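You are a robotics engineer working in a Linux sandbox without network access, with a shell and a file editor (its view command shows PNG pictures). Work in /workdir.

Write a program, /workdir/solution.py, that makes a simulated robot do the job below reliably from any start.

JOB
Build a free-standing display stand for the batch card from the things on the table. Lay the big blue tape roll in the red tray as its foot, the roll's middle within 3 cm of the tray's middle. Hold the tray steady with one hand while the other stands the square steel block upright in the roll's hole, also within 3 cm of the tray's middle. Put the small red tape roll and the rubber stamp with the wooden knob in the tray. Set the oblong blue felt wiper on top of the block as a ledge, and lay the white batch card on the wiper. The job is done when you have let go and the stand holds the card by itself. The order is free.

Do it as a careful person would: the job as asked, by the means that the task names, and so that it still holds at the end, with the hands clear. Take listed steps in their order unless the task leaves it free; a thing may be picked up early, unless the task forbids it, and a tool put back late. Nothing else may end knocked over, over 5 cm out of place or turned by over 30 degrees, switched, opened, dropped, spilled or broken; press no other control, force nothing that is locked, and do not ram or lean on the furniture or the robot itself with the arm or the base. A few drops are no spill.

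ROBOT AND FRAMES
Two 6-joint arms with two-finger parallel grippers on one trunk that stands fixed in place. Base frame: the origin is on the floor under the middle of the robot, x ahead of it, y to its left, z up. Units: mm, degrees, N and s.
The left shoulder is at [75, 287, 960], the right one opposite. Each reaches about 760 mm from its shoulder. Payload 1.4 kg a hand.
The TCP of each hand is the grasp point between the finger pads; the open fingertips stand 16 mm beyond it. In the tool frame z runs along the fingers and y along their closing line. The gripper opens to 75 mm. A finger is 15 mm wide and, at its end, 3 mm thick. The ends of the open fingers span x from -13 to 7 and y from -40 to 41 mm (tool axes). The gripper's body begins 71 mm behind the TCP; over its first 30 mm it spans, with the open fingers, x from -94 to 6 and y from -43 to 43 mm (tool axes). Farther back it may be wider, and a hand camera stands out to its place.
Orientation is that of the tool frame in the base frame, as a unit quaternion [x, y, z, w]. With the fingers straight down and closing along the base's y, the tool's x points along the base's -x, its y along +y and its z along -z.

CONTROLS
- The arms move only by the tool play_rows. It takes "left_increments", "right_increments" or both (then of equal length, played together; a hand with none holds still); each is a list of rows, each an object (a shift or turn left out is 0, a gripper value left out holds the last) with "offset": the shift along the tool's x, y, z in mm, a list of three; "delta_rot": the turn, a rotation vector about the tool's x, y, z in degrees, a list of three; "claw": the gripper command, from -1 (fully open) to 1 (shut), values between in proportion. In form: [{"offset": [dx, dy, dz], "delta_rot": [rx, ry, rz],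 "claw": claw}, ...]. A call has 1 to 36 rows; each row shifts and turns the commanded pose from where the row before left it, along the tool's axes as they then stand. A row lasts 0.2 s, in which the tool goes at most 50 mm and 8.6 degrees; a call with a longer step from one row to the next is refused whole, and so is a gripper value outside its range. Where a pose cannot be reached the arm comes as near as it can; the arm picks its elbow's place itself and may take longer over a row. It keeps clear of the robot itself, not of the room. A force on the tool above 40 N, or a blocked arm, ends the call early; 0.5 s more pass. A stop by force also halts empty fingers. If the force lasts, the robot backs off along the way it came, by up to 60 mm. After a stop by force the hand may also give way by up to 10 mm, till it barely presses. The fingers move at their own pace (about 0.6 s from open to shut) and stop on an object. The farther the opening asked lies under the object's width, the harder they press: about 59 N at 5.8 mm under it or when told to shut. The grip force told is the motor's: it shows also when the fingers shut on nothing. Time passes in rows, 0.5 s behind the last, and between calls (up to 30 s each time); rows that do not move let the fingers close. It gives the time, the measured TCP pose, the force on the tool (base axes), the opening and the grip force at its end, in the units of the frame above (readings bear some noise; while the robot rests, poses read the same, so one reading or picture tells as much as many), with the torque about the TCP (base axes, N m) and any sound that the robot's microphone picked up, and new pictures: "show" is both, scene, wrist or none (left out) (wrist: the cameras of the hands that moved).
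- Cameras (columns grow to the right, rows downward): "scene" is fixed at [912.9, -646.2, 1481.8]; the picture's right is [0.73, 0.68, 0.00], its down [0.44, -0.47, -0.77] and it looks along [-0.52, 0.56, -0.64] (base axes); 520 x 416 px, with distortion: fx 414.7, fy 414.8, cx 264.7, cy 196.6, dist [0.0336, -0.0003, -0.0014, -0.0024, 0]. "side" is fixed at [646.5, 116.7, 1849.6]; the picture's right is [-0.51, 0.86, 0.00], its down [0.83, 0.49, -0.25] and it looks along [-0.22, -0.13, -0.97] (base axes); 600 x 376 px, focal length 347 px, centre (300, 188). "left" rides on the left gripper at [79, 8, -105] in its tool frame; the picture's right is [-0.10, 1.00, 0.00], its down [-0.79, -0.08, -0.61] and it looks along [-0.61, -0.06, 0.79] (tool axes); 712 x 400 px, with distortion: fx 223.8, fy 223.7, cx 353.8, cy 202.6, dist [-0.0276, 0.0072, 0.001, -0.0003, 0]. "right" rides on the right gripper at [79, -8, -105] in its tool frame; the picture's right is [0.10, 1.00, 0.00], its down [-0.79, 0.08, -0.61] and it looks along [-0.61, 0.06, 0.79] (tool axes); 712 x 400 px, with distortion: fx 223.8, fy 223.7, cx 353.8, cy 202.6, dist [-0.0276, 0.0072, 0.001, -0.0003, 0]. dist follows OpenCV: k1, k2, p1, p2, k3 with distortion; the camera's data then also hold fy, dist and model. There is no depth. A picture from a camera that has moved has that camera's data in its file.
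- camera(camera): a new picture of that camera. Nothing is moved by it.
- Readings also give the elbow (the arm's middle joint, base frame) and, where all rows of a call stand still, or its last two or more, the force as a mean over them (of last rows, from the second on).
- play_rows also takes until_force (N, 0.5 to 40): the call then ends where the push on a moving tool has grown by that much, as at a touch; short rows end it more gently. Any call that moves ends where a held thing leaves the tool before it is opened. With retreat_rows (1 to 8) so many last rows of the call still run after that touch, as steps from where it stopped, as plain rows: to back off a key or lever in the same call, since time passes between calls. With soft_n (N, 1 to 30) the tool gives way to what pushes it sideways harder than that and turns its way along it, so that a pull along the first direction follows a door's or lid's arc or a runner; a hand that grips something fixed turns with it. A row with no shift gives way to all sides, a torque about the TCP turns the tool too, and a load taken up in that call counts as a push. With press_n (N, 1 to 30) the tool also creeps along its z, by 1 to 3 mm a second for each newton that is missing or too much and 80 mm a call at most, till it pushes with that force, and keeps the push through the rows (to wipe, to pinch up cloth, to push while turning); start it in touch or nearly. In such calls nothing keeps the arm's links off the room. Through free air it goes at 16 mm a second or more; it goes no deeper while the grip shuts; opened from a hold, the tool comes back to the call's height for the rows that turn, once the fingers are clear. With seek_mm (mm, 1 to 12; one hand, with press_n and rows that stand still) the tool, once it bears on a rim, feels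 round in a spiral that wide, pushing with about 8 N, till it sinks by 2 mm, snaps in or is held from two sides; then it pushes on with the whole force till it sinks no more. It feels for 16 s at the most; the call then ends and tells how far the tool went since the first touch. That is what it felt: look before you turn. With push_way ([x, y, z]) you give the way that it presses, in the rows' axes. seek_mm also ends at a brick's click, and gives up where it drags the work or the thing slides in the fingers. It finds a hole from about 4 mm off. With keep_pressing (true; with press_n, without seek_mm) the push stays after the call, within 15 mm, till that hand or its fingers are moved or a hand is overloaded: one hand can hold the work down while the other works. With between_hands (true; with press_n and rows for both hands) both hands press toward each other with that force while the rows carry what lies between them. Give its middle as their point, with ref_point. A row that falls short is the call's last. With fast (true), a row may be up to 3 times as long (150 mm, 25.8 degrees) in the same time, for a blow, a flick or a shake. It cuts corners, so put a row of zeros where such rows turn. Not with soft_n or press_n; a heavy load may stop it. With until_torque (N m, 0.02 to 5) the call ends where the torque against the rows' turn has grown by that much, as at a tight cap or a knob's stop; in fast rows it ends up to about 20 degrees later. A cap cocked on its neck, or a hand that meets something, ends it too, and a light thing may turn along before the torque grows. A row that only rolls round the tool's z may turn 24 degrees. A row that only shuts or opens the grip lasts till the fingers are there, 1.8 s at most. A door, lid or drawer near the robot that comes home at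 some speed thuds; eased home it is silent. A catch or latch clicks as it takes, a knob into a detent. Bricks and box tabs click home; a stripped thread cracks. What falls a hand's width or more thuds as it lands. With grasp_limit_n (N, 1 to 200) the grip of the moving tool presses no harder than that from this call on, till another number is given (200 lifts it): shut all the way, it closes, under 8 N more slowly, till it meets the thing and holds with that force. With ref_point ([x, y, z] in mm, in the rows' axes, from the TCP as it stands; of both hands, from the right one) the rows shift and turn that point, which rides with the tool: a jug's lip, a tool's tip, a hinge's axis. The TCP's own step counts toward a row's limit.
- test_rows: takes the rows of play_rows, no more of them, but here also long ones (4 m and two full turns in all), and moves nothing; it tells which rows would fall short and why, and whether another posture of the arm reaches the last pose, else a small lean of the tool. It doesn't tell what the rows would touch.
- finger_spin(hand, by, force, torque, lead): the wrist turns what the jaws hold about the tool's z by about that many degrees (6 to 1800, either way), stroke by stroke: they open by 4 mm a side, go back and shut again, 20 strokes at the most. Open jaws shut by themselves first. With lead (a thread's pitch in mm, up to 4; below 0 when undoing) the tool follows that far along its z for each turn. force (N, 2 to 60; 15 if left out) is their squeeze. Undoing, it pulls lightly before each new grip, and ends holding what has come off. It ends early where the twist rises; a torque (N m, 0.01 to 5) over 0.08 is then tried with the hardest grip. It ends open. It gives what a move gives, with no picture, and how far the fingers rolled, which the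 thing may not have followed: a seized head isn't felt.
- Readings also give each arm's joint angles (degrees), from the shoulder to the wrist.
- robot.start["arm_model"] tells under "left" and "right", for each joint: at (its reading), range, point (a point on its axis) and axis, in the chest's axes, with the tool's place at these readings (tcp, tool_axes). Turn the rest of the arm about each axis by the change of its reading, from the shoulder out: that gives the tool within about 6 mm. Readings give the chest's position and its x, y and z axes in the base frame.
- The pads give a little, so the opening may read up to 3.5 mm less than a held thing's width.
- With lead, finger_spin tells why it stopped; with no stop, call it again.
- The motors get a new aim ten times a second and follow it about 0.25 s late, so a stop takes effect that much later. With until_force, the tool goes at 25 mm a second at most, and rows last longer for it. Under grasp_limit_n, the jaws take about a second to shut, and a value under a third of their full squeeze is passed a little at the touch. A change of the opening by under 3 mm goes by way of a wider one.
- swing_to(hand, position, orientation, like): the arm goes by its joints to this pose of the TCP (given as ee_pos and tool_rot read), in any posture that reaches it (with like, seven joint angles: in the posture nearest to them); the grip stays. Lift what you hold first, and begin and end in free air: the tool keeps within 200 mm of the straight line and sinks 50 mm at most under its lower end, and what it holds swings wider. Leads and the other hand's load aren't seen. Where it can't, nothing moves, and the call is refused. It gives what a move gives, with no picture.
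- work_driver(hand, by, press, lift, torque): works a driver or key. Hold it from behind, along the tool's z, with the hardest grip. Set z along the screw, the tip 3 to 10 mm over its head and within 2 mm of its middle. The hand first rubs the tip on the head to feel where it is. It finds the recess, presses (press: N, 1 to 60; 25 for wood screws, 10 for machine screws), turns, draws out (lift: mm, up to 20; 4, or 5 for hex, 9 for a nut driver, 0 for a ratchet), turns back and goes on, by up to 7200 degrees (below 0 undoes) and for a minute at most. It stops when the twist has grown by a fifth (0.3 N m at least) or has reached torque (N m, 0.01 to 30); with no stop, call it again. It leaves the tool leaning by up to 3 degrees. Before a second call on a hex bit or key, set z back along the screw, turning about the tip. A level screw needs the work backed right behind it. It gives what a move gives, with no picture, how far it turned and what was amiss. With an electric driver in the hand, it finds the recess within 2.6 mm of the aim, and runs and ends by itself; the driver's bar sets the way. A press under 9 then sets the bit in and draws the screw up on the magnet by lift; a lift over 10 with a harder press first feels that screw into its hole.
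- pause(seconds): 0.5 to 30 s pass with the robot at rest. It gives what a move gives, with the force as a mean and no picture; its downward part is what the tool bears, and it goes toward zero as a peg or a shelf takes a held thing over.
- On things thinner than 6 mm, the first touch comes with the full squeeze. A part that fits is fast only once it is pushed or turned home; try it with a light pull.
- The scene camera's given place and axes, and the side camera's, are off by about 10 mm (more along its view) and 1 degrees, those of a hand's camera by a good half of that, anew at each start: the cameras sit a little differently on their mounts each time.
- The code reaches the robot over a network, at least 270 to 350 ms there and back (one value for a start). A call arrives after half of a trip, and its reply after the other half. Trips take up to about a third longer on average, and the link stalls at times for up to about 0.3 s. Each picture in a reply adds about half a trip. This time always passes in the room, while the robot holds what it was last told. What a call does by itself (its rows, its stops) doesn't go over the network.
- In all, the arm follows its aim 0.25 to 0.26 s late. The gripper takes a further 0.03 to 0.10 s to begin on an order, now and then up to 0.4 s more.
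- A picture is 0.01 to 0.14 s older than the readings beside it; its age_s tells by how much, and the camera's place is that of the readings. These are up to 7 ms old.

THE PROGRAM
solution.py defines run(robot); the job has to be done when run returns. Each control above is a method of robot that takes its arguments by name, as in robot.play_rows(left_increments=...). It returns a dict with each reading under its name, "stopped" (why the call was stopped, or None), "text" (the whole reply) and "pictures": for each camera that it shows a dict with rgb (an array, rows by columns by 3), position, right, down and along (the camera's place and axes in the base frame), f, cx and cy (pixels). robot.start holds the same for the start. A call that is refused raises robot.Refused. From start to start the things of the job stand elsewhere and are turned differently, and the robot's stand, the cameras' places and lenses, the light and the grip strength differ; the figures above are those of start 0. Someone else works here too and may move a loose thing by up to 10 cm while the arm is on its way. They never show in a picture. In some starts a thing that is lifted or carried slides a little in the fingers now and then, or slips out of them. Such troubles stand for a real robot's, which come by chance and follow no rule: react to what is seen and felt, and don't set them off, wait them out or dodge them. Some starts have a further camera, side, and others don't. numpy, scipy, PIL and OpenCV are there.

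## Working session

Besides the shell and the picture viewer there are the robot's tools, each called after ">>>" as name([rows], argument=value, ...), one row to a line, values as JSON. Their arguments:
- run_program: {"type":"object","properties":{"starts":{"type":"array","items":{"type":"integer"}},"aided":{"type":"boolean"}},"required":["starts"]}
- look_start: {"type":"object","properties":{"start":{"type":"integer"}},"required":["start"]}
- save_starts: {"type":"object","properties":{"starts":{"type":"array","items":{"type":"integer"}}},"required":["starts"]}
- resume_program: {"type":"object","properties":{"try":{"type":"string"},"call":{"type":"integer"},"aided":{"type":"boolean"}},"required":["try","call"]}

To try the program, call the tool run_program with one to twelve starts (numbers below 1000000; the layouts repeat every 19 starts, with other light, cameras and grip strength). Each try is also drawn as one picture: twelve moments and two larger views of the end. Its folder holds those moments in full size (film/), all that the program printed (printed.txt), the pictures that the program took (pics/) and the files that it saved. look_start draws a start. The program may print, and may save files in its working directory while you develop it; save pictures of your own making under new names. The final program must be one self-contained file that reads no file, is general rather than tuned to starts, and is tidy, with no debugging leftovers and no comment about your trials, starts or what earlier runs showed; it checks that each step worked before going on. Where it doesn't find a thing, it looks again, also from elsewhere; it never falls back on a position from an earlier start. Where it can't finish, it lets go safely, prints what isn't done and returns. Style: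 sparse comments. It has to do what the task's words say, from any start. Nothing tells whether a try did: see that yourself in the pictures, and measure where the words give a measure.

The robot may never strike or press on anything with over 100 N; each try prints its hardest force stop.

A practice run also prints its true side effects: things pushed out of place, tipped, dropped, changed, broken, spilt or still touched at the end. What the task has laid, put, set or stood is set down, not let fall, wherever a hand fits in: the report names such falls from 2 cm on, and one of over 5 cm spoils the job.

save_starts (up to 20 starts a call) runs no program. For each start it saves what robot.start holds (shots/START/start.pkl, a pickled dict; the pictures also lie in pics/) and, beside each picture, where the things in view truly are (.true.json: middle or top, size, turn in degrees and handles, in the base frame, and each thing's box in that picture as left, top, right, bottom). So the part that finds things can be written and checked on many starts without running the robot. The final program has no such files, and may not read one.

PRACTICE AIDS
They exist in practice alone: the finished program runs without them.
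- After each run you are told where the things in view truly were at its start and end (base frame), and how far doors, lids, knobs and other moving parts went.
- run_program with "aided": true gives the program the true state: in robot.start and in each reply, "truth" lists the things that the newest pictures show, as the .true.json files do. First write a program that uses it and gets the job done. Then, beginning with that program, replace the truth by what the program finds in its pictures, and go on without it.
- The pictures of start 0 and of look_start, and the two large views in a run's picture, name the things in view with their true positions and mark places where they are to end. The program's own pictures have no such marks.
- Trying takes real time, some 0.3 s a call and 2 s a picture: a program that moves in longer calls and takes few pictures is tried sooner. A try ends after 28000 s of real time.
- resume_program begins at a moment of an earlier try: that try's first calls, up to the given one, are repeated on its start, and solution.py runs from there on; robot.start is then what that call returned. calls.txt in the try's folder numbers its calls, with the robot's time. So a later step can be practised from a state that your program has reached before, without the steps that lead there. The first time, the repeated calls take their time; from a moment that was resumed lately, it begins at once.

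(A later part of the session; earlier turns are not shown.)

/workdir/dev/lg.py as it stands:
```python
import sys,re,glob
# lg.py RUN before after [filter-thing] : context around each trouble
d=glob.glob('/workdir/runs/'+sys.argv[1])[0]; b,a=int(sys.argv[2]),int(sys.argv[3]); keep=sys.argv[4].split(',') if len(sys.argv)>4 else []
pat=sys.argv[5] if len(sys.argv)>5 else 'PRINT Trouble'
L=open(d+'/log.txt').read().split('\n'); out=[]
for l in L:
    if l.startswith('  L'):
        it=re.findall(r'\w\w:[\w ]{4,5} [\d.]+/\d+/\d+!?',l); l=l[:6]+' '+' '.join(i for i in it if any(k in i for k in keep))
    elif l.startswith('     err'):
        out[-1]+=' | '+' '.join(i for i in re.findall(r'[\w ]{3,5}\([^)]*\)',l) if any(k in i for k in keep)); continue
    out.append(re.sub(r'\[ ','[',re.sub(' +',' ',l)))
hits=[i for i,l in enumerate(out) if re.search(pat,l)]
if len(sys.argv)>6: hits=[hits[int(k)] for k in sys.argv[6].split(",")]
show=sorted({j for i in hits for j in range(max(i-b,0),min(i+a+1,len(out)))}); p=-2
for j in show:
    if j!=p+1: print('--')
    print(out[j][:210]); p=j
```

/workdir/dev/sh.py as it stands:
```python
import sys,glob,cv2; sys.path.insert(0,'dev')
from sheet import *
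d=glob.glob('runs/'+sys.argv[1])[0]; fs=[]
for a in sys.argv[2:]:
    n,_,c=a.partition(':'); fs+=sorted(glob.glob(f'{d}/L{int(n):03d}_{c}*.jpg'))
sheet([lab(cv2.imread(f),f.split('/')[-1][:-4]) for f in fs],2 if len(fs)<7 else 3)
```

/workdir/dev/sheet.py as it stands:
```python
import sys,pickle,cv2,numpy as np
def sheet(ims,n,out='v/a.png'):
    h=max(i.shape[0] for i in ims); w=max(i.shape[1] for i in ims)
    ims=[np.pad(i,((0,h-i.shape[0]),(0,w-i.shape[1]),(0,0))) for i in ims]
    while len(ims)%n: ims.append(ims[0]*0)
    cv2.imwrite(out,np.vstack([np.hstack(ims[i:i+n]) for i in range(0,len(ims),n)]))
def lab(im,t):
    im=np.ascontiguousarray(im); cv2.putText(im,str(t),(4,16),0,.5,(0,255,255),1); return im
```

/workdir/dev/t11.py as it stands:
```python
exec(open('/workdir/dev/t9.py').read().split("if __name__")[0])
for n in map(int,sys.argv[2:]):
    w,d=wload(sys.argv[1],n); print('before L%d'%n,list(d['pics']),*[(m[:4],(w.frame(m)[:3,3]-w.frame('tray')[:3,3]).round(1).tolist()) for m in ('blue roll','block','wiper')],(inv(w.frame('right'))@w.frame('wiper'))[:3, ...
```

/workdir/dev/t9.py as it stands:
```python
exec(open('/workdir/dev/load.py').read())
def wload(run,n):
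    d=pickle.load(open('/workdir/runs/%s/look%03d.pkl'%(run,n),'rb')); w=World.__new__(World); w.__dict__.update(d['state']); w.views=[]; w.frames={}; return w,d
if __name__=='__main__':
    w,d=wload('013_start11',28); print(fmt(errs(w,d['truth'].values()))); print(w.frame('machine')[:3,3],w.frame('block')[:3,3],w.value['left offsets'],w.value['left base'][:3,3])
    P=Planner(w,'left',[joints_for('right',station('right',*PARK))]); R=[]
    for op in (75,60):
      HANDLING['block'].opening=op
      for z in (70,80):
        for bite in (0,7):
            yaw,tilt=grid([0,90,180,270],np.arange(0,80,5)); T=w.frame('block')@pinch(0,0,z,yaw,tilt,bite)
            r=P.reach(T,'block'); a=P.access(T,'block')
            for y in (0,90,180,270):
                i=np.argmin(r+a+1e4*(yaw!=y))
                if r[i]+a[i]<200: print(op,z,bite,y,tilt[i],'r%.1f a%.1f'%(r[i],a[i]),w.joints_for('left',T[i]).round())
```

>>> run_program(starts=[76,78,80,81,82,84,86,87,89,90,91,99])

```text
start 76: the program ran to its end; ended at 391 s after 202 calls; force stops 0; side effects: none; picture: runs/017_start76/film.png
truly, at the start (base frame, mm): masking tape middle [611.0, -241.0, 792.0], turned -179.0 degrees; reject tray middle [560.0, 13.0, 805.0], turned -82.0 degrees; height gauge block middle [588.0, 223.0, 825.0], turned 178.0 degrees; insulating tape middle [644.0, 359.0, 789.0], turned -70.0 degrees; rubber stamp middle [483.0, -458.0, 819.0], turned -151.0 degrees; felt wiper middle [423.0, -301.0, 801.0], turned -92.0 degrees; batch card middle [460.0, 290.0, 811.0], turned -90.0 degrees; main switch middle [475.0, -707.0, 852.0], turned to 0.0 degrees (shut -90.0, open 0.0); thermal paste tub middle [460.0, 290.0, 795.0], turned -90.0 degrees; feed start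 button middle [450.0, -780.0, 847.0], slid to -0.0 (shut 0.0, open 5.0); feed stop button middle [450.0, -840.0, 847.0], slid to -0.0 (shut 0.0, open 5.0)
truly, at the end (base frame, mm): masking tape middle [563.0, 13.0, 796.0], turned -173.0 degrees; reject tray middle [560.0, 12.0, 805.0], turned -82.0 degrees; height gauge block middle [562.0, 12.0, 829.0], turned 138.0 degrees; insulating tape middle [587.0, 111.0, 793.0], turned -122.0 degrees; rubber stamp middle [551.0, -98.0, 823.0], turned -102.0 degrees; felt wiper middle [562.0, 14.0, 896.0], turned -147.0 degrees; batch card middle [560.0, 12.0, 918.0], turned -98.0 degrees; thermal paste tub middle [460.0, 290.0, 795.0], turned -90.0 degrees; main switch middle [475.0, -707.0, 852.0], turned to 0.0 degrees (shut -90.0, open 0.0)
truly, parts that move: main switch turns from -90 (shut) to 0 (open) degrees: 0 at the start, 0 to 0 on the way, 0 at the end; feed start button slides from 0 (shut) to 5 (open) mm: -0 at the start, -0 to -0 on the way, -0 at the end; feed stop button slides from 0 (shut) to 5 (open) mm: -0 at the start, -0 to -0 on the way, -0 at the end; pusher back button slides from 0 (shut) to 5 (open) mm: -0 at the start, -0 to -0 on the way, -0 at the end; stack press button slides from 0 (shut) to 5 (open) mm: -0 at the start, -0 to -0 on the way, -0 at the end; cell call button slides from 0 (shut) to 5 (open) mm: -0 at the start, -0 to -0 on the way, -0 at the end; clamp switch turns from -45 (shut) to 45 (open) degrees: -45 at the start, -45 to -45 on the way, -45 at the end; feed speed switch turns from -45 (shut) to 45 (open) degrees: -45 at the start, -45 to -45 on the way, -45 at the end
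The stand holds the card.

start 78: the program ran to its end; ended at 418 s after 163 calls; force stops 0; side effects: none; picture: runs/017_start78/film.png
truly, at the start (base frame, mm): masking tape middle [582.0, -204.0, 792.0], turned 76.0 degrees; reject tray middle [557.0, 23.0, 805.0], turned 17.0 degrees; height gauge block middle [659.0, 215.0, 825.0], turned -162.0 degrees; insulating tape middle [584.0, 295.0, 789.0], turned 72.0 degrees; rubber stamp middle [537.0, -365.0, 819.0], turned -119.0 degrees; felt wiper middle [464.0, -203.0, 801.0], turned -89.0 degrees; batch card middle [460.0, 290.0, 811.0], turned -90.0 degrees; thermal paste tub middle [460.0, 290.0, 795.0], turned -90.0 degrees; main switch middle [475.0, -707.0, 852.0], turned to 0.0 degrees (shut -90.0, open 0.0); feed start button middle [450.0, -780.0, 847.0], slid to -0.0 (shut 0.0, open 5.0)
truly, at the end (base frame, mm): masking tape middle [560.0, 25.0, 796.0], turned 86.0 degrees; reject tray middle [557.0, 23.0, 805.0], turned 17.0 degrees; height gauge block middle [659.0, 215.0, 825.0], turned -162.0 degrees; insulating tape middle [456.0, 32.0, 793.0], turned 29.0 degrees; rubber stamp middle [467.0, -45.0, 823.0], turned -73.0 degrees; felt wiper middle [464.0, -203.0, 801.0], turned -89.0 degrees; batch card middle [460.0, 290.0, 811.0], turned -90.0 degrees; thermal paste tub middle [460.0, 290.0, 795.0], turned -90.0 degrees; main switch middle [475.0, -707.0, 852.0], turned to 0.0 degrees (shut -90.0, open 0.0)
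truly, parts that move: main switch turns from -90 (shut) to 0 (open) degrees: 0 at the start, 0 to 0 on the way, 0 at the end; feed start button slides from 0 (shut) to 5 (open) mm: -0 at the start, -0 to -0 on the way, -0 at the end; pusher back button slides from 0 (shut) to 5 (open) mm: -0 at the start, -0 to -0 on the way, -0 at the end; stack press button slides from 0 (shut) to 5 (open) mm: -0 at the start, -0 to -0 on the way, -0 at the end; cell call button slides from 0 (shut) to 5 (open) mm: -0 at the start, -0 to -0 on the way, -0 at the end; clamp switch turns from -45 (shut) to 45 (open) degrees: -45 at the start, -45 to -45 on the way, -45 at the end; feed speed switch turns from -45 (shut) to 45 (open) degrees: -45 at the start, -45 to -45 on the way, -45 at the end; feed stop button slides from 0 (shut) to 5 (open) mm: -0 at the start, -0 to -0 on the way, -0 at the end
Trouble: not found: block
Trouble: not found: block
Trouble: the stamp is not seen where it was
Trouble: not in place: block, wiper, card
Trouble: not in place: block, wiper, card
Not done: block, wiper, card

start 80: the program ran to its end; ended at 480 s after 232 calls; force stops 0; side effects: none; picture: runs/017_start80/film.png
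truly, at the start (base frame, mm): masking tape middle [538.0, -339.0, 792.0], turned -158.0 degrees; reject tray middle [479.0, 30.0, 805.0], turned 158.0 degrees; height gauge block middle [526.0, 283.0, 825.0], turned -17.0 degrees; insulating tape middle [510.0, 397.0, 789.0], turned -175.0 degrees; rubber stamp middle [413.0, -453.0, 819.0], turned 169.0 degrees; felt wiper middle [397.0, -305.0, 801.0], turned 166.0 degrees; batch card middle [410.0, 290.0, 811.0], turned -90.0 degrees; main switch middle [425.0, -707.0, 852.0], turned to 0.0 degrees (shut -90.0, open 0.0); thermal paste tub middle [410.0, 290.0, 795.0], turned -90.0 degrees; feed start button middle [400.0, -780.0, 847.0], slid to -0.0 (shut 0.0, open 5.0); feed stop button middle [400.0, -840.0, 847.0], slid to -0.0 (shut 0.0, open 5.0); clamp switch middle [660.0, -508.0, 838.0], turned to -45.0 degrees (shut -45.0, open 45.0); feed speed switch middle [480.0, -820.0, 853.0], turned to -45.0 degrees (shut -45.0, open 45.0); cell call button middle [660.0, -440.0, 832.0], slid to -0.0 (shut 0.0, open 5.0)
truly, at the end (base frame, mm): masking tape middle [481.0, 34.0, 796.0], turned -79.0 degrees; reject tray middle [480.0, 30.0, 805.0], turned 158.0 degrees; height gauge block middle [481.0, 34.0, 829.0], turned -37.0 degrees; insulating tape middle [390.0, 92.0, 793.0], turned 132.0 degrees; rubber stamp middle [557.0, -48.0, 823.0], turned -152.0 degrees; felt wiper middle [482.0, 36.0, 896.0], turned -133.0 degrees; batch card middle [482.0, 34.0, 918.0], turned -117.0 degrees; thermal paste tub middle [410.0, 290.0, 795.0], turned -90.0 degrees; main switch middle [425.0, -707.0, 852.0], turned to 0.0 degrees (shut -90.0, open 0.0); busbar middle [525.0, 663.0, 787.0], turned -87.0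 degrees; stack press button middle [660.0, -385.0, 832.0], slid to -0.0 (shut 0.0, open 5.0); cell call button middle [660.0, -440.0, 832.0], slid to -0.0 (shut 0.0, open 5.0); feed start button middle [400.0, -780.0, 847.0], slid to -0.0 (shut 0.0, open 5.0); pusher back button middle [660.0, -330.0, 832.0], slid to -0.0 (shut 0.0, open 5.0); clamp switch middle [660.0, -508.0, 838.0], turned to -45.0 degrees (shut -45.0, open 45.0)
truly, parts that move: main switch turns from -90 (shut) to 0 (open) degrees: 0 at the start, 0 to 0 on the way, 0 at the end; feed start button slides from 0 (shut) to 5 (open) mm: -0 at the start, -0 to -0 on the way, -0 at the end; feed stop button slides from 0 (shut) to 5 (open) mm: -0 at the start, -0 to -0 on the way, -0 at the end; clamp switch turns from -45 (shut) to 45 (open) degrees: -45 at the start, -45 to -45 on the way, -45 at the end; feed speed switch turns from -45 (shut) to 45 (open) degrees: -45 at the start, -45 to -45 on the way, -45 at the end; cell call button slides from 0 (shut) to 5 (open) mm: -0 at the start, -0 to -0 on the way, -0 at the end; stack pusher slides from 90 (shut) to -500 (open) mm: 0 at the start, 0 to 0 on the way, 0 at the end; pusher back button slides from 0 (shut) to 5 (open) mm: -0 at the start, -0 to -0 on the way, -0 at the end
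Trouble: the blue roll is not seen where it was
The stand holds the card.

start 81: the program ran to its end; ended at 417 s after 207 calls; force stops 0; side effects: none; picture: runs/017_start81/film.png
truly, at the start (base frame, mm): masking tape middle [611.0, -291.0, 792.0], turned 99.0 degrees; reject tray middle [616.0, -25.0, 805.0], turned 87.0 degrees; height gauge block middle [592.0, 218.0, 825.0], turned 18.0 degrees; insulating tape middle [530.0, 341.0, 789.0], turned -18.0 degrees; rubber stamp middle [540.0, -493.0, 819.0], turned -152.0 degrees; felt wiper middle [483.0, -320.0, 801.0], turned -78.0 degrees; batch card middle [460.0, 240.0, 811.0], turned -90.0 degrees; thermal paste tub middle [460.0, 240.0, 795.0], turned -90.0 degrees; main switch middle [475.0, -757.0, 852.0], turned to 0.0 degrees (shut -90.0, open 0.0); feed start button middle [450.0, -830.0, 847.0], slid to -0.0 (shut 0.0, open 5.0)
truly, at the end (base frame, mm): masking tape middle [618.0, -22.0, 796.0], turned 76.0 degrees; reject tray middle [617.0, -24.0, 805.0], turned 87.0 degrees; height gauge block middle [618.0, -20.0, 829.0], turned -38.0 degrees; insulating tape middle [584.0, 73.0, 793.0], turned -61.0 degrees; rubber stamp middle [590.0, -130.0, 823.0], turned -94.0 degrees; felt wiper middle [618.0, -20.0, 896.0], turned 31.0 degrees; batch card middle [616.0, -23.0, 918.0], turned -89.0 degrees; thermal paste tub middle [460.0, 240.0, 795.0], turned -90.0 degrees; busbar middle [575.0, 613.0, 787.0], turned -87.0 degrees; main switch middle [475.0, -757.0, 852.0], turned to 0.0 degrees (shut -90.0, open 0.0)
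truly, parts that move: main switch turns from -90 (shut) to 0 (open) degrees: 0 at the start, 0 to 0 on the way, 0 at the end; feed start button slides from 0 (shut) to 5 (open) mm: -0 at the start, -0 to -0 on the way, -0 at the end; pusher back button slides from 0 (shut) to 5 (open) mm: -0 at the start, -0 to -0 on the way, -0 at the end; stack press button slides from 0 (shut) to 5 (open) mm: -0 at the start, -0 to -0 on the way, -0 at the end; cell call button slides from 0 (shut) to 5 (open) mm: -0 at the start, -0 to -0 on the way, -0 at the end; clamp switch turns from -45 (shut) to 45 (open) degrees: -45 at the start, -45 to -45 on the way, -45 at the end; feed speed switch turns from -45 (shut) to 45 (open) degrees: -45 at the start, -45 to -45 on the way, -45 at the end; feed stop button slides from 0 (shut) to 5 (open) mm: -0 at the start, -0 to -0 on the way, -0 at the end
The stand holds the card.

start 82: the program ran to its end; ended at 378 s after 199 calls; force stops 0; side effects: none; picture: runs/017_start82/film.png
truly, at the start (base frame, mm): masking tape middle [558.0, -415.0, 792.0], turned -6.0 degrees; reject tray middle [475.0, -152.0, 805.0], turned 25.0 degrees; height gauge block middle [503.0, 50.0, 825.0], turned -147.0 degrees; insulating tape middle [519.0, 300.0, 789.0], turned 140.0 degrees; rubber stamp middle [439.0, -477.0, 819.0], turned -14.0 degrees; felt wiper middle [398.0, -371.0, 801.0], turned 160.0 degrees; batch card middle [410.0, 190.0, 811.0], turned -90.0 degrees; thermal paste tub middle [410.0, 190.0, 795.0], turned -90.0 degrees; main switch middle [425.0, -807.0, 852.0], turned to 0.0 degrees (shut -90.0, open 0.0); busbar middle [525.0, 563.0, 787.0], turned -87.0 degrees; busbar middle [573.0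, 563.0, 787.0], turned -91.0 degrees; feed start button middle [400.0, -880.0, 847.0], slid to -0.0 (shut 0.0, open 5.0)
truly, at the end (base frame, mm): masking tape middle [478.0, -150.0, 796.0], turned 27.0 degrees; reject tray middle [475.0, -152.0, 805.0], turned 25.0 degrees; height gauge block middle [478.0, -152.0, 829.0], turned -150.0 degrees; insulating tape middle [560.0, -74.0, 793.0], turned 95.0 degrees; rubber stamp middle [398.0, -232.0, 823.0], turned 37.0 degrees; felt wiper middle [479.0, -150.0, 896.0], turned -160.0 degrees; batch card middle [478.0, -150.0, 918.0], turned -85.0 degrees; thermal paste tub middle [410.0, 190.0, 795.0], turned -90.0 degrees; busbar middle [525.0, 563.0, 787.0], turned -87.0 degrees; mica board middle [415.0, 690.0, 781.0], turned -88.0 degrees; busbar middle [525.0, 619.0, 787.0], turned -93.0 degrees; busbar middle [573.0, 563.0, 787.0], turned -91.0 degrees; busbar tray middle [550.0, 620.0, 790.0], turned -90.0 degrees; pusher back button middle [660.0, -430.0, 832.0], slid to -0.0 (shut 0.0, open 5.0); busbar middle [573.0, 619.0, 787.0], turned -94.0 degrees; busbar middle [525.0, 675.0, 787.0], turned -94.0 degrees
truly, parts that move: main switch turns from -90 (shut) to 0 (open) degrees: 0 at the start, 0 to 0 on the way, 0 at the end; feed start button slides from 0 (shut) to 5 (open) mm: -0 at the start, -0 to -0 on the way, -0 at the end; pusher back button slides from 0 (shut) to 5 (open) mm: -0 at the start, -0 to -0 on the way, -0 at the end; stack press button slides from 0 (shut) to 5 (open) mm: -0 at the start, -0 to -0 on the way, -0 at the end; cell call button slides from 0 (shut) to 5 (open) mm: -0 at the start, -0 to -0 on the way, -0 at the end; clamp switch turns from -45 (shut) to 45 (open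) degrees: -45 at the start, -45 to -45 on the way, -45 at the end; middle cupboard right door turns from 0 (shut) to 110 (open) degrees: 0 at the start, 0 to 0 on the way, 0 at the end; stack pusher slides from 90 (shut) to -500 (open) mm: 0 at the start, 0 to 0 on the way, 0 at the end
The stand holds the card.

start 84: the program ran to its end; ended at 600 s after 304 calls; force stops 0; side effects: none; picture: runs/017_start84/film.png
truly, at the start (base frame, mm): masking tape middle [586.0, -395.0, 792.0], turned 167.0 degrees; reject tray middle [542.0, -71.0, 805.0], turned 160.0 degrees; height gauge block middle [619.0, 189.0, 825.0], turned -39.0 degrees; insulating tape middle [561.0, 421.0, 789.0], turned -54.0 degrees; rubber stamp middle [421.0, -436.0, 819.0], turned -105.0 degrees; felt wiper middle [445.0, -299.0, 801.0], turned 13.0 degrees; batch card middle [460.0, 240.0, 811.0], turned -90.0 degrees; thermal paste tub middle [460.0, 240.0, 795.0], turned -90.0 degrees; main switch middle [475.0, -757.0, 852.0], turned to 0.0 degrees (shut -90.0, open 0.0); feed start button middle [450.0, -830.0, 847.0], slid to -0.0 (shut 0.0, open 5.0)
truly, at the end (base frame, mm): masking tape middle [543.0, -71.0, 796.0], turned -140.0 degrees; reject tray middle [543.0, -74.0, 805.0], turned 160.0 degrees; height gauge block middle [545.0, -72.0, 829.0], turned 35.0 degrees; insulating tape middle [453.0, -14.0, 793.0], turned -116.0 degrees; rubber stamp middle [623.0, -141.0, 823.0], turned -61.0 degrees; felt wiper middle [545.0, -71.0, 896.0], turned 35.0 degrees; batch card middle [543.0, -74.0, 918.0], turned -106.0 degrees; thermal paste tub middle [460.0, 240.0, 795.0], turned -90.0 degrees; main switch middle [475.0, -757.0, 852.0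], turned to 0.0 degrees (shut -90.0, open 0.0); busbar middle [575.0, 613.0, 787.0], turned -87.0 degrees
truly, parts that move: main switch turns from -90 (shut) to 0 (open) degrees: 0 at the start, 0 to 0 on the way, 0 at the end; feed start button slides from 0 (shut) to 5 (open) mm: -0 at the start, -0 to -0 on the way, -0 at the end; pusher back button slides from 0 (shut) to 5 (open) mm: -0 at the start, -0 to -0 on the way, -0 at the end; stack press button slides from 0 (shut) to 5 (open) mm: -0 at the start, -0 to -0 on the way, -0 at the end; cell call button slides from 0 (shut) to 5 (open) mm: -0 at the start, -0 to -0 on the way, -0 at the end; clamp switch turns from -45 (shut) to 45 (open) degrees: -45 at the start, -45 to -45 on the way, -45 at the end; feed speed switch turns from -45 (shut) to 45 (open) degrees: -45 at the start, -45 to -45 on the way, -45 at the end; feed stop button slides from 0 (shut) to 5 (open) mm: -0 at the start, -0 to -0 on the way, -0 at the end
Trouble: stopped (left hand): the held thing left the tool; the commanded pose is now the measured one
The stand holds the card.

start 86: the program ran to its end; ended at 382 s after 199 calls; force stops 0; side effects: none; picture: runs/017_start86/film.png
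truly, at the start (base frame, mm): masking tape middle [521.0, -396.0, 792.0], turned 91.0 degrees; reject tray middle [543.0, -87.0, 805.0], turned 104.0 degrees; height gauge block middle [506.0, 134.0, 825.0], turned -72.0 degrees; insulating tape middle [650.0, 302.0, 789.0], turned -68.0 degrees; rubber stamp middle [383.0, -571.0, 819.0], turned 125.0 degrees; felt wiper middle [379.0, -351.0, 801.0], turned 60.0 degrees; batch card middle [410.0, 190.0, 811.0], turned -90.0 degrees; thermal paste tub middle [410.0, 190.0, 795.0], turned -90.0 degrees; main switch middle [425.0, -807.0, 852.0], turned to 0.0 degrees (shut -90.0, open 0.0)
truly, at the end (base frame, mm): masking tape middle [544.0, -84.0, 796.0], turned 135.0 degrees; reject tray middle [543.0, -86.0, 805.0], turned 104.0 degrees; height gauge block middle [544.0, -84.0, 829.0], turned -136.0 degrees; insulating tape middle [560.0, 16.0, 793.0], turned -85.0 degrees; rubber stamp middle [534.0, -198.0, 823.0], turned -168.0 degrees; felt wiper middle [543.0, -85.0, 896.0], turned 30.0 degrees; batch card middle [543.0, -85.0, 918.0], turned -90.0 degrees; thermal paste tub middle [410.0, 190.0, 795.0], turned -90.0 degrees; busbar middle [525.0, 563.0, 787.0], turned -87.0 degrees; mica board middle [415.0, 690.0, 781.0], turned -88.0 degrees; busbar middle [525.0, 619.0, 787.0], turned -93.0 degrees; busbar middle [573.0, 563.0, 787.0], turned -91.0 degrees; busbar tray middle [550.0, 620.0, 790.0], turned -90.0 degrees; pusher back button middle [660.0, -430.0, 832.0], slid to -0.0 (shut 0.0, open 5.0); busbar middle [573.0, 619.0, 787.0], turned -94.0 degrees; busbar middle [525.0, 675.0, 787.0], turned -94.0 degrees
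truly, parts that move: main switch turns from -90 (shut) to 0 (open) degrees: 0 at the start, 0 to 0 on the way, 0 at the end; pusher back button slides from 0 (shut) to 5 (open) mm: -0 at the start, -0 to -0 on the way, -0 at the end; stack press button slides from 0 (shut) to 5 (open) mm: -0 at the start, -0 to -0 on the way, -0 at the end; cell call button slides from 0 (shut) to 5 (open) mm: -0 at the start, -0 to -0 on the way, -0 at the end; clamp switch turns from -45 (shut) to 45 (open) degrees: -45 at the start, -45 to -45 on the way, -45 at the end; middle cupboard right door turns from 0 (shut) to 110 (open) degrees: 0 at the start, 0 to 0 on the way, 0 at the end; stack pusher slides from 90 (shut) to -500 (open) mm: 0 at the start, 0 to 0 on the way, 0 at the end; feed start button slides from 0 (shut) to 5 (open) mm: -0 at the start, -0 to -0 on the way, -0 at the end
The stand holds the card.

start 87: the program ran to its end; ended at 479 s after 245 calls; force stops 0; side effects: none; picture: runs/017_start87/film.png
truly, at the start (base frame, mm): masking tape middle [591.0, -411.0, 792.0], turned -48.0 degrees; reject tray middle [520.0, 7.0, 805.0], turned -166.0 degrees; height gauge block middle [699.0, 186.0, 825.0], turned 41.0 degrees; insulating tape middle [609.0, 409.0, 789.0], turned 18.0 degrees; rubber stamp middle [446.0, -426.0, 819.0], turned 61.0 degrees; felt wiper middle [489.0, -213.0, 801.0], turned -94.0 degrees; batch card middle [460.0, 240.0, 811.0], turned -90.0 degrees; thermal paste tub middle [460.0, 240.0, 795.0], turned -90.0 degrees; main switch middle [475.0, -757.0, 852.0], turned to 0.0 degrees (shut -90.0, open 0.0); feed start button middle [450.0, -830.0, 847.0], slid to -0.0 (shut 0.0, open 5.0)
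truly, at the end (base frame, mm): masking tape middle [519.0, 8.0, 796.0], turned 20.0 degrees; reject tray middle [518.0, 7.0, 805.0], turned -166.0 degrees; height gauge block middle [519.0, 9.0, 829.0], turned -61.0 degrees; insulating tape middle [417.0, 18.0, 793.0], turned -47.0 degrees; rubber stamp middle [425.0, -58.0, 823.0], turned 114.0 degrees; felt wiper middle [519.0, 11.0, 896.0], turned -140.0 degrees; batch card middle [517.0, 8.0, 918.0], turned -100.0 degrees; thermal paste tub middle [460.0, 240.0, 795.0], turned -90.0 degrees; busbar middle [575.0, 613.0, 787.0], turned -87.0 degrees
truly, parts that move: main switch turns from -90 (shut) to 0 (open) degrees: 0 at the start, 0 to 0 on the way, 0 at the end; feed start button slides from 0 (shut) to 5 (open) mm: -0 at the start, -0 to -0 on the way, -0 at the end; pusher back button slides from 0 (shut) to 5 (open) mm: -0 at the start, -0 to -0 on the way, -0 at the end; stack press button slides from 0 (shut) to 5 (open) mm: -0 at the start, -0 to -0 on the way, -0 at the end; cell call button slides from 0 (shut) to 5 (open) mm: -0 at the start, -0 to -0 on the way, -0 at the end; clamp switch turns from -45 (shut) to 45 (open) degrees: -45 at the start, -45 to -45 on the way, -45 at the end; feed speed switch turns from -45 (shut) to 45 (open) degrees: -45 at the start, -45 to -45 on the way, -45 at the end; middle cupboard right door turns from 0 (shut) to 110 (open) degrees: 0 at the start, 0 to 0 on the way, 0 at the end
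Trouble: the stamp is not seen where it was
The stand holds the card.

start 89: the program ran to its end; ended at 438 s after 229 calls; force stops 0; side effects: none; picture: runs/017_start89/film.png
truly, at the start (base frame, mm): masking tape middle [581.0, -288.0, 792.0], turned 86.0 degrees; reject tray middle [543.0, -65.0, 805.0], turned -179.0 degrees; height gauge block middle [605.0, 232.0, 825.0], turned -180.0 degrees; insulating tape middle [605.0, 462.0, 789.0], turned 123.0 degrees; rubber stamp middle [557.0, -434.0, 819.0], turned 104.0 degrees; felt wiper middle [454.0, -216.0, 801.0], turned -1.0 degrees; batch card middle [460.0, 290.0, 811.0], turned -90.0 degrees; main switch middle [475.0, -707.0, 852.0], turned to 0.0 degrees (shut -90.0, open 0.0); thermal paste tub middle [460.0, 290.0, 795.0], turned -90.0 degrees; feed start button middle [450.0, -780.0, 847.0], slid to -0.0 (shut 0.0, open 5.0)
truly, at the end (base frame, mm): masking tape middle [547.0, -64.0, 796.0], turned 145.0 degrees; reject tray middle [543.0, -65.0, 805.0], turned -179.0 degrees; height gauge block middle [547.0, -64.0, 829.0], turned 141.0 degrees; insulating tape middle [448.0, -32.0, 793.0], turned 44.0 degrees; rubber stamp middle [436.0, -107.0, 823.0], turned 150.0 degrees; felt wiper middle [546.0, -63.0, 896.0], turned 27.0 degrees; batch card middle [540.0, -65.0, 918.0], turned -80.0 degrees; thermal paste tub middle [460.0, 290.0, 795.0], turned -90.0 degrees; main switch middle [475.0, -707.0, 852.0], turned to 0.0 degrees (shut -90.0, open 0.0)
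truly, parts that move: main switch turns from -90 (shut) to 0 (open) degrees: 0 at the start, 0 to 0 on the way, 0 at the end; feed start button slides from 0 (shut) to 5 (open) mm: -0 at the start, -0 to -0 on the way, -0 at the end; pusher back button slides from 0 (shut) to 5 (open) mm: -0 at the start, -0 to -0 on the way, -0 at the end; stack press button slides from 0 (shut) to 5 (open) mm: -0 at the start, -0 to -0 on the way, -0 at the end; cell call button slides from 0 (shut) to 5 (open) mm: -0 at the start, -0 to -0 on the way, -0 at the end; clamp switch turns from -45 (shut) to 45 (open) degrees: -45 at the start, -45 to -45 on the way, -45 at the end; feed speed switch turns from -45 (shut) to 45 (open) degrees: -45 at the start, -45 to -45 on the way, -45 at the end; feed stop button slides from 0 (shut) to 5 (open) mm: -0 at the start, -0 to -0 on the way, -0 at the end
Trouble: the blue roll has moved
The stand holds the card.

start 90: the program ran to its end; ended at 430 s after 222 calls; force stops 0; side effects: none; picture: runs/017_start90/film.png
truly, at the start (base frame, mm): masking tape middle [647.0, -306.0, 792.0], turned 26.0 degrees; reject tray middle [634.0, 12.0, 805.0], turned -100.0 degrees; height gauge block middle [632.0, 258.0, 825.0], turned 69.0 degrees; insulating tape middle [745.0, 415.0, 789.0], turned -93.0 degrees; rubber stamp middle [468.0, -465.0, 819.0], turned -173.0 degrees; felt wiper middle [496.0, -271.0, 801.0], turned 158.0 degrees; batch card middle [510.0, 290.0, 811.0], turned -90.0 degrees; thermal paste tub middle [510.0, 290.0, 795.0], turned -90.0 degrees; feed start button middle [500.0, -780.0, 847.0], slid to -0.0 (shut 0.0, open 5.0)
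truly, at the end (base frame, mm): masking tape middle [635.0, 13.0, 796.0], turned 26.0 degrees; reject tray middle [634.0, 11.0, 805.0], turned -99.0 degrees; height gauge block middle [636.0, 12.0, 829.0], turned 65.0 degrees; insulating tape middle [609.0, -94.0, 793.0], turned -133.0 degrees; rubber stamp middle [612.0, 109.0, 823.0], turned -101.0 degrees; felt wiper middle [645.0, -1.0, 896.0], turned -162.0 degrees; batch card middle [644.0, -1.0, 918.0], turned -88.0 degrees; thermal paste tub middle [510.0, 290.0, 795.0], turned -90.0 degrees; main switch middle [525.0, -707.0, 852.0], turned to 0.0 degrees (shut -90.0, open 0.0)
truly, parts that move: feed start button slides from 0 (shut) to 5 (open) mm: -0 at the start, -0 to -0 on the way, -0 at the end; main switch turns from -90 (shut) to 0 (open) degrees: 0 at the start, 0 to 0 on the way, 0 at the end; pusher back button slides from 0 (shut) to 5 (open) mm: -0 at the start, -0 to -0 on the way, -0 at the end; stack press button slides from 0 (shut) to 5 (open) mm: -0 at the start, -0 to -0 on the way, -0 at the end; cell call button slides from 0 (shut) to 5 (open) mm: -0 at the start, -0 to -0 on the way, -0 at the end; clamp switch turns from -45 (shut) to 45 (open) degrees: -45 at the start, -45 to -45 on the way, -45 at the end; feed stop button slides from 0 (shut) to 5 (open) mm: -0 at the start, -0 to -0 on the way, -0 at the end; feed speed switch turns from -45 (shut) to 45 (open) degrees: -45 at the start, -45 to -45 on the way, -45 at the end
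The stand holds the card.

start 91: the program ran to its end; ended at 486 s after 234 calls; force stops 0; side effects: none; picture: runs/017_start91/film.png
truly, at the start (base frame, mm): masking tape middle [547.0, -291.0, 792.0], turned -168.0 degrees; reject tray middle [505.0, -70.0, 805.0], turned -2.0 degrees; height gauge block middle [547.0, 230.0, 825.0], turned -19.0 degrees; insulating tape middle [467.0, 436.0, 789.0], turned 38.0 degrees; rubber stamp middle [512.0, -393.0, 819.0], turned 11.0 degrees; felt wiper middle [393.0, -278.0, 801.0], turned 143.0 degrees; batch card middle [410.0, 290.0, 811.0], turned -90.0 degrees; main switch middle [425.0, -707.0, 852.0], turned to 0.0 degrees (shut -90.0, open 0.0); thermal paste tub middle [410.0, 290.0, 795.0], turned -90.0 degrees; feed start button middle [400.0, -780.0, 847.0], slid to -0.0 (shut 0.0, open 5.0); feed stop button middle [400.0, -840.0, 847.0], slid to -0.0 (shut 0.0, open 5.0); feed speed switch middle [480.0, -820.0, 853.0], turned to -45.0 degrees (shut -45.0, open 45.0); clamp switch middle [660.0, -508.0, 838.0], turned to -45.0 degrees (shut -45.0, open 45.0)
truly, at the end (base frame, mm): masking tape middle [508.0, -70.0, 796.0], turned -165.0 degrees; reject tray middle [506.0, -70.0, 805.0], turned -2.0 degrees; height gauge block middle [507.0, -70.0, 829.0], turned -42.0 degrees; insulating tape middle [411.0, -29.0, 793.0], turned -37.0 degrees; rubber stamp middle [400.0, -106.0, 823.0], turned 60.0 degrees; felt wiper middle [508.0, -69.0, 896.0], turned -147.0 degrees; batch card middle [505.0, -70.0, 918.0], turned -98.0 degrees; thermal paste tub middle [410.0, 290.0, 795.0], turned -90.0 degrees; main switch middle [425.0, -707.0, 852.0], turned to 0.0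 degrees (shut -90.0, open 0.0); busbar middle [525.0, 663.0, 787.0], turned -87.0 degrees; stack press button middle [660.0, -385.0, 832.0], slid to -0.0 (shut 0.0, open 5.0); feed start button middle [400.0, -780.0, 847.0], slid to -0.0 (shut 0.0, open 5.0); cell call button middle [660.0, -440.0, 832.0], slid to -0.0 (shut 0.0, open 5.0); pusher back button middle [660.0, -330.0, 832.0], slid to -0.0 (shut 0.0, open 5.0)
truly, parts that move: main switch turns from -90 (shut) to 0 (open) degrees: 0 at the start, 0 to 0 on the way, 0 at the end; feed start button slides from 0 (shut) to 5 (open) mm: -0 at the start, -0 to -0 on the way, -0 at the end; feed stop button slides from 0 (shut) to 5 (open) mm: -0 at the start, -0 to -0 on the way, -0 at the end; feed speed switch turns from -45 (shut) to 45 (open) degrees: -45 at the start, -45 to -45 on the way, -45 at the end; clamp switch turns from -45 (shut) to 45 (open) degrees: -45 at the start, -45 to -45 on the way, -45 at the end; stack pusher slides from 90 (shut) to -500 (open) mm: 0 at the start, 0 to 0 on the way, 0 at the end; pusher back button slides from 0 (shut) to 5 (open) mm: -0 at the start, -0 to -0 on the way, -0 at the end; stack press button slides from 0 (shut) to 5 (open) mm: -0 at the start, -0 to -0 on the way, -0 at the end
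Trouble: the red roll is not seen where it was
The stand holds the card.

start 99: the program ran to its end; ended at 436 s after 220 calls; force stops 0; side effects: none; picture: runs/017_start99/film.png
truly, at the start (base frame, mm): masking tape middle [538.0, -339.0, 792.0], turned -158.0 degrees; reject tray middle [479.0, 30.0, 805.0], turned 158.0 degrees; height gauge block middle [526.0, 283.0, 825.0], turned -17.0 degrees; insulating tape middle [510.0, 397.0, 789.0], turned -175.0 degrees; rubber stamp middle [413.0, -453.0, 819.0], turned 169.0 degrees; felt wiper middle [397.0, -305.0, 801.0], turned 166.0 degrees; batch card middle [410.0, 290.0, 811.0], turned -90.0 degrees; thermal paste tub middle [410.0, 290.0, 795.0], turned -90.0 degrees; main switch middle [425.0, -707.0, 852.0], turned to 0.0 degrees (shut -90.0, open 0.0); feed start button middle [400.0, -780.0, 847.0], slid to -0.0 (shut 0.0, open 5.0); feed stop button middle [400.0, -840.0, 847.0], slid to -0.0 (shut 0.0, open 5.0); clamp switch middle [660.0, -508.0, 838.0], turned to -45.0 degrees (shut -45.0, open 45.0); feed speed switch middle [480.0, -820.0, 853.0], turned to -45.0 degrees (shut -45.0, open 45.0); cell call button middle [660.0, -440.0, 832.0], slid to -0.0 (shut 0.0, open 5.0)
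truly, at the end (base frame, mm): masking tape middle [478.0, 33.0, 796.0], turned -102.0 degrees; reject tray middle [479.0, 30.0, 805.0], turned 158.0 degrees; height gauge block middle [479.0, 33.0, 829.0], turned -42.0 degrees; insulating tape middle [395.0, 105.0, 793.0], turned 141.0 degrees; rubber stamp middle [547.0, -44.0, 823.0], turned -142.0 degrees; felt wiper middle [480.0, 33.0, 896.0], turned -131.0 degrees; batch card middle [478.0, 32.0, 918.0], turned -116.0 degrees; thermal paste tub middle [410.0, 290.0, 795.0], turned -90.0 degrees; main switch middle [425.0, -707.0, 852.0], turned to 0.0 degrees (shut -90.0, open 0.0); stack press button middle [660.0, -385.0, 832.0], slid to -0.0 (shut 0.0, open 5.0); busbar middle [525.0, 663.0, 787.0], turned -87.0 degrees; cell call button middle [660.0, -440.0, 832.0], slid to -0.0 (shut 0.0, open 5.0); feed start button middle [400.0, -780.0, 847.0], slid to -0.0 (shut 0.0, open 5.0); pusher back button middle [660.0, -330.0, 832.0], slid to -0.0 (shut 0.0, open 5.0); clamp switch middle [660.0, -508.0, 838.0], turned to -45.0 degrees (shut -45.0, open 45.0)
truly, parts that move: main switch turns from -90 (shut) to 0 (open) degrees: 0 at the start, 0 to 0 on the way, 0 at the end; feed start button slides from 0 (shut) to 5 (open) mm: -0 at the start, -0 to -0 on the way, -0 at the end; feed stop button slides from 0 (shut) to 5 (open) mm: -0 at the start, -0 to -0 on the way, -0 at the end; clamp switch turns from -45 (shut) to 45 (open) degrees: -45 at the start, -45 to -45 on the way, -45 at the end; feed speed switch turns from -45 (shut) to 45 (open) degrees: -45 at the start, -45 to -45 on the way, -45 at the end; cell call button slides from 0 (shut) to 5 (open) mm: -0 at the start, -0 to -0 on the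 way, -0 at the end; stack pusher slides from 90 (shut) to -500 (open) mm: 0 at the start, 0 to 0 on the way, 0 at the end; pusher back button slides from 0 (shut) to 5 (open) mm: -0 at the start, -0 to -0 on the way, -0 at the end
Trouble: the blue roll has moved
The stand holds the card.
```

```bash
cd /workdir; grep "FIND block" runs/017_start78/log.txt | cut -c1-120; python dev/lg.py 017_start90 0 16 wiper,block "set_down ..right., .wiper" | cut -c1-170; python dev/lg.py 017_start90 0 70 wiper,block "transfer ..card" | grep "^ L" | cut -c1-120; ls runs/017_start90 | sed 's/[0-9]\+/N/g' | sort | uniq -c
```

```text
FIND block new [(0.02, [659, 212, 780], 0), (-0.18, [346, 436, 780], 0), (-0.41, [359, 174, 780], 0), (-0.45, [363, 215,
FIND block new [(0.11, [660, 213, 780], 0), (-0.33, [354, 453, 780], 0), (-0.51, [584, 291, 780], 0), (-0.72, [397, 44, 
FIND block new [(0.08, [659, 212, 780], 0), (-0.22, [790, 450, 780], 0), (-0.33, [760, -289, 780], 0), (-0.37, [582, 291
FIND block new [(-0.01, [659, 212, 780], 0), (-0.16, [434, -69, 784], 0), (-0.46, [365, -101, 780], 0), (-0.74, [365, -1
FIND block new [(-0.22, [661, 216, 780], 0), (-0.37, [394, 59, 784], 0), (-0.54, [362, 190, 780], 0), (-0.81, [330, 49, 
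--
>> set_down ['right', 'wiper', 'block']
 .. best ('right', 'wiper', 0.5, 'tilt 55', [28, 54, 58, 14, 2, -1]) 0.1s
#174 t335.0 right 26 pos [634 10 953] q [28 53 49 23 2 0] lag [0.2 -0.1 -0.5 0.3 -0.1 -0.2] mm [0.2 -1.3 -3.7] F [-4 -3 0] gap 23.2 51.9
 L59 ri:wiper 0.77/249/1 ri:block 0.89/225/1
#176 t337.3 right 4 pos [634 12 943] q [28 53 51 21 2 0] lag [-0.1 0.2 -0.7 0.5 0.2 0. ] mm [-0.7 -0.2 -1.9] F [-1 0 0] gap 23.2 51.7
 L60 ri:wiper 0.65/248/0 ri:block 0.88/257/0
 .. close_in [2. 0.2 0.4 0.4 0. 0.1] 0.2s
#178 t340.1 right 6 pos [634 14 917] q [28 54 56 16 2 -1] lag [-0.1 0.1 -0.3 0.1 0. 0.2] mm [-1. 0.8 -0.3] F [1 0 1] gap 23.2 51.9
 L61 ri:wiper 0.62/244/1 ri:block 0.83/208/0
 .. close_in [0.3 1.4 -0.6 0.2 0.6 -0.2] 0.3s
#180 t342.9 right 6 pos [635 13 909] q [28 54 58 13 3 -1] lag [0.1 -0.3 0.7 -0.6 -0.1 0.1] mm [0.9 -0.5 0.6] F [2 2 1] gap 23.2 51.6
#181 t344.2 right 2 pos [637 14 908] q [28 54 59 12 3 -1] lag [0.1 -0.2 -0.1 0.9 -0.1 0.1] mm [2.4 0.3 0.3] F [4 3 2] gap 23.2 51.6
>> let_go ['right']
#182 t346.3 right 3 pos [636 14 909] q [28 54 59 12 3 -1] lag [-0. -0.2 -0.1 0.9 -0.1 0.1] mm [1.8 1.3 0.3] F [0 0 0] gap 60.3 0.1
#183 t349.6 right 12 pos [608 -2 964] q [28 43 65 17 3 -1] lag [-0. 0.2 -0.8 0.7 0. 0.1] mm [-0.4 -0.1 -1.4] F [6 3 0] gap 60.3 0.1
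 L62 sc:wiper 0.91/83/1 sc:block 0.56/45/0 ri:wiper 0.81/336/0
 .. best ('left', 'card', 2.5, 'tilt 90', [-12, 53, 107, -70, -28, -91]) 0.1s
 L63 ri:wiper 0.70/274/0
 L64 le:wiper 0.64/170/1 le:block 0.59/101/3
 L65 le:wiper 0.64/182/0 le:block 0.63/108/1
 L66 le:wiper 0.64/182/0 le:block 0.61/112/1
 L67 le:wiper 0.79/162/9 le:block 0.60/119/2
 L68 le:wiper 0.85/368/6 le:block 0.70/238/1 ri:wiper 0.66/259/0
 L69 le:wiper 0.82/364/1 le:block 0.87/263/0 ri:wiper 0.62/256/0
 L70 le:wiper 0.78/342/0 le:block 0.89/245/0 ri:wiper 0.77/155/0
 L71 sc:block 0.60/35/0 le:wiper 0.65/281/1 le:block 0.83/175/0 ri:wiper 0.76/140/0
 L72 sc:block 0.61/35/0 le:wiper 0.92/88/0 le:block 0.40/63/0! ri:wiper 0.69/39/0
     36 LN_left.jpg
     41 LN_right.jpg
     11 LN_scene.jpg
     11 LN_side.jpg
      1 calls.txt
      1 film
      1 film.png
      1 log.txt
     72 lookN.pkl
      1 pics
      1 printed.txt
      1 rec.pkl
      1 solution.py
```

```bash
cd /workdir && python dev/t11.py 017_start90 61 62 63 64 65 66 67 68 69 70 71 72 | sed "s/('blue[^)]*)//" | cut -c1-120; python dev/lg.py 017_start90 0 26 wiper,card "transfer ..card" | sed 's/lag.*F/F/' | cut -c1-130; python dev/sh.py 017_start90 62:r 63 64 68:r
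```

```text
before L61 ['right']  ('bloc', [2.7, 2.4, 4.0]) ('wipe', [1.9, 2.8, 102.8]) [26.1 -0.2 20.5]
before L62 ['scene', 'side', 'right']  ('bloc', [3.0, 2.9, 4.0]) ('wipe', [3.0, 2.9, 95.0]) [53.8 -0.1 76.8]
before L63 ['right']  ('bloc', [3.0, 2.1, 4.0]) ('wipe', [4.2, 5.8, 95.0]) [ 55.4   0.3 141.3]
before L64 ['left']  ('bloc', [3.0, 2.3, 4.0]) ('wipe', [3.8, 6.0, 95.0]) [ 56.4   1.1 140.5]
before L65 ['left']  ('bloc', [2.2, 1.7, 4.0]) ('wipe', [4.0, 6.1, 95.0]) [ 56.5   1.1 140.8]
before L66 ['left']  ('bloc', [1.8, 1.3, 4.0]) ('wipe', [3.9, 5.9, 95.0]) [ 56.6   0.9 140.7]
before L67 ['left']  ('bloc', [1.5, 1.1, 4.0]) ('wipe', [3.8, 5.8, 95.0]) [ 56.6   0.3 140.6]
before L68 ['left', 'right']  ('bloc', [1.1, 0.9, 4.0]) ('wipe', [16.4, -11.4, 95.0]) [ 57.6 -21.2 139.3]
before L69 ['left', 'right']  ('bloc', [1.2, 1.2, 4.0]) ('wipe', [10.3, -10.9, 95.0]) [ 60.6 -17.6 135.1]
before L70 ['left', 'right']  ('bloc', [1.4, 1.3, 4.0]) ('wipe', [10.3, -10.6, 95.0]) [ 60.8 -17.6 135.4]
before L71 ['scene', 'side', 'left', 'right']  ('bloc', [1.3, 1.2, 4.0]) ('wipe', [10.2, -10.8, 95.0]) [ 61.  -17.7 135.
before L72 ['scene', 'side', 'left', 'right']  ('bloc', [1.5, 0.5, 4.0]) ('wipe', [10.1, -11.7, 95.0]) [-350.9  395.3  1
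--
>> transfer ['card', 'wiper']
 .. best ('left', 'card', 2.5, 'tilt 90', [-12, 53, 107, -70, -28, -91]) 0.1s
 .. best ('right', 'wiper', 2.2, 'tilt 55', [24, 31, 75, 20, 14, -9]) 0.0s
 .. best ('right', 'card', 2.7, 'tilt 90', [17, 53, 106, -70, 23, 90]) 0.1s
 .. best ('left', 'wiper', 2.2, 'tilt 55', [-16, 33, 70, 27, -28, 20]) 0.1s
#187 t357.9 right 23 pos [263 -392 1006] q [-24 -10 107 74 5 -23] F [3 0 1] gap 60.3 0.0
#188 t363.9 right 24 pos [573 -37 1003] q [24 31 75 20 14 -9] F [-5 -3 -2] gap 74.7 0.1
 L63 ri:wiper 0.70/274/0 ri:card 0.98/247/2
>> pick ['left', 'card']
>> grasp ['left', 'card']
#190 t370.6 left 24 pos [436 403 832] q [39 47 103 25 -71 -6] F [0 0 1] gap 27.3 0.1
 L64 le:wiper 0.64/170/1 le:card 0.97/319/6
#192 t373.8 left 8 pos [456 368 825] q [34 46 110 4 -70 -23] F [0 2 -2] gap 27.3 0.1
 L65 le:wiper 0.64/182/0 le:card 0.98/357/3
 .. close_in [0.8 1.5 -0.7 0.3 0.1 -0.4] 0.2s
#194 t376.8 left 7 pos [476 344 816] q [29 48 111 -10 -68 -34] F [0 1 2] gap 27.3 0.1
 L66 le:wiper 0.64/182/0 le:card 0.86/384/1
 .. close_in [0.2 -0.6 -0.3 0.5 -0. -0.3] 0.3s
#196 t380.7 left 3 pos [477 343 822] q [29 48 111 -11 -71 -35] F [0 0 3] gap 4.2 14.5
#197 t381.9 left 2 pos [477 343 823] q [29 48 111 -11 -71 -35] F [0 0 2] gap 4.4 13.9
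#198 t384.6 left 9 pos [477 343 850] q [29 42 112 -4 -69 -34] F [2 1 -2] gap 1.7 17.6
 L67 le:wiper 0.79/162/9 le:card 0.21/288/0!
>> set_down ['left', 'card', 'wiper']
 .. best ('left', 'card', 0.9, 'tilt 90', [-18, 51, 107, -69, -14, -91]) 0.0s
#200 t394.0 left 36 pos [602 40 965] q [-18 43 108 -61 -14 -91] F [-4 2 1] gap 1.7 17.1
 L68 le:wiper 0.85/368/6 le:card 0.00/289/0! ri:wiper 0.66/259/0 ri:card 0.99/273/4
#203 t399.1 left 13 pos [608 51 953] q [-12 50 98 -57 -36 -90] F [-4 1 1] gap 1.7 17.8
```

```bash
cd /workdir && cat dev/sheet.py; ls -lt v | head -3
```

```text
import sys,pickle,cv2,numpy as np
def sheet(ims,n,out='v/a.png'):
    h=max(i.shape[0] for i in ims); w=max(i.shape[1] for i in ims)
    ims=[np.pad(i,((0,h-i.shape[0]),(0,w-i.shape[1]),(0,0))) for i in ims]
    while len(ims)%n: ims.append(ims[0]*0)
    cv2.imwrite(out,np.vstack([np.hstack(ims[i:i+n]) for i in range(0,len(ims),n)]))
def lab(im,t):
    im=np.ascontiguousarray(im); cv2.putText(im,str(t),(4,16),0,.5,(0,255,255),1); return im
total 19380
-rw-r--r-- 1 agent agent 1584171 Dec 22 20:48 a.png
-rw-r--r-- 1 agent agent 3558869 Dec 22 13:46 right.png
```

```bash
cd /workdir && python dev/sh.py 017_start90 66 67 68:l 68:r
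```

```text
(no output)
```

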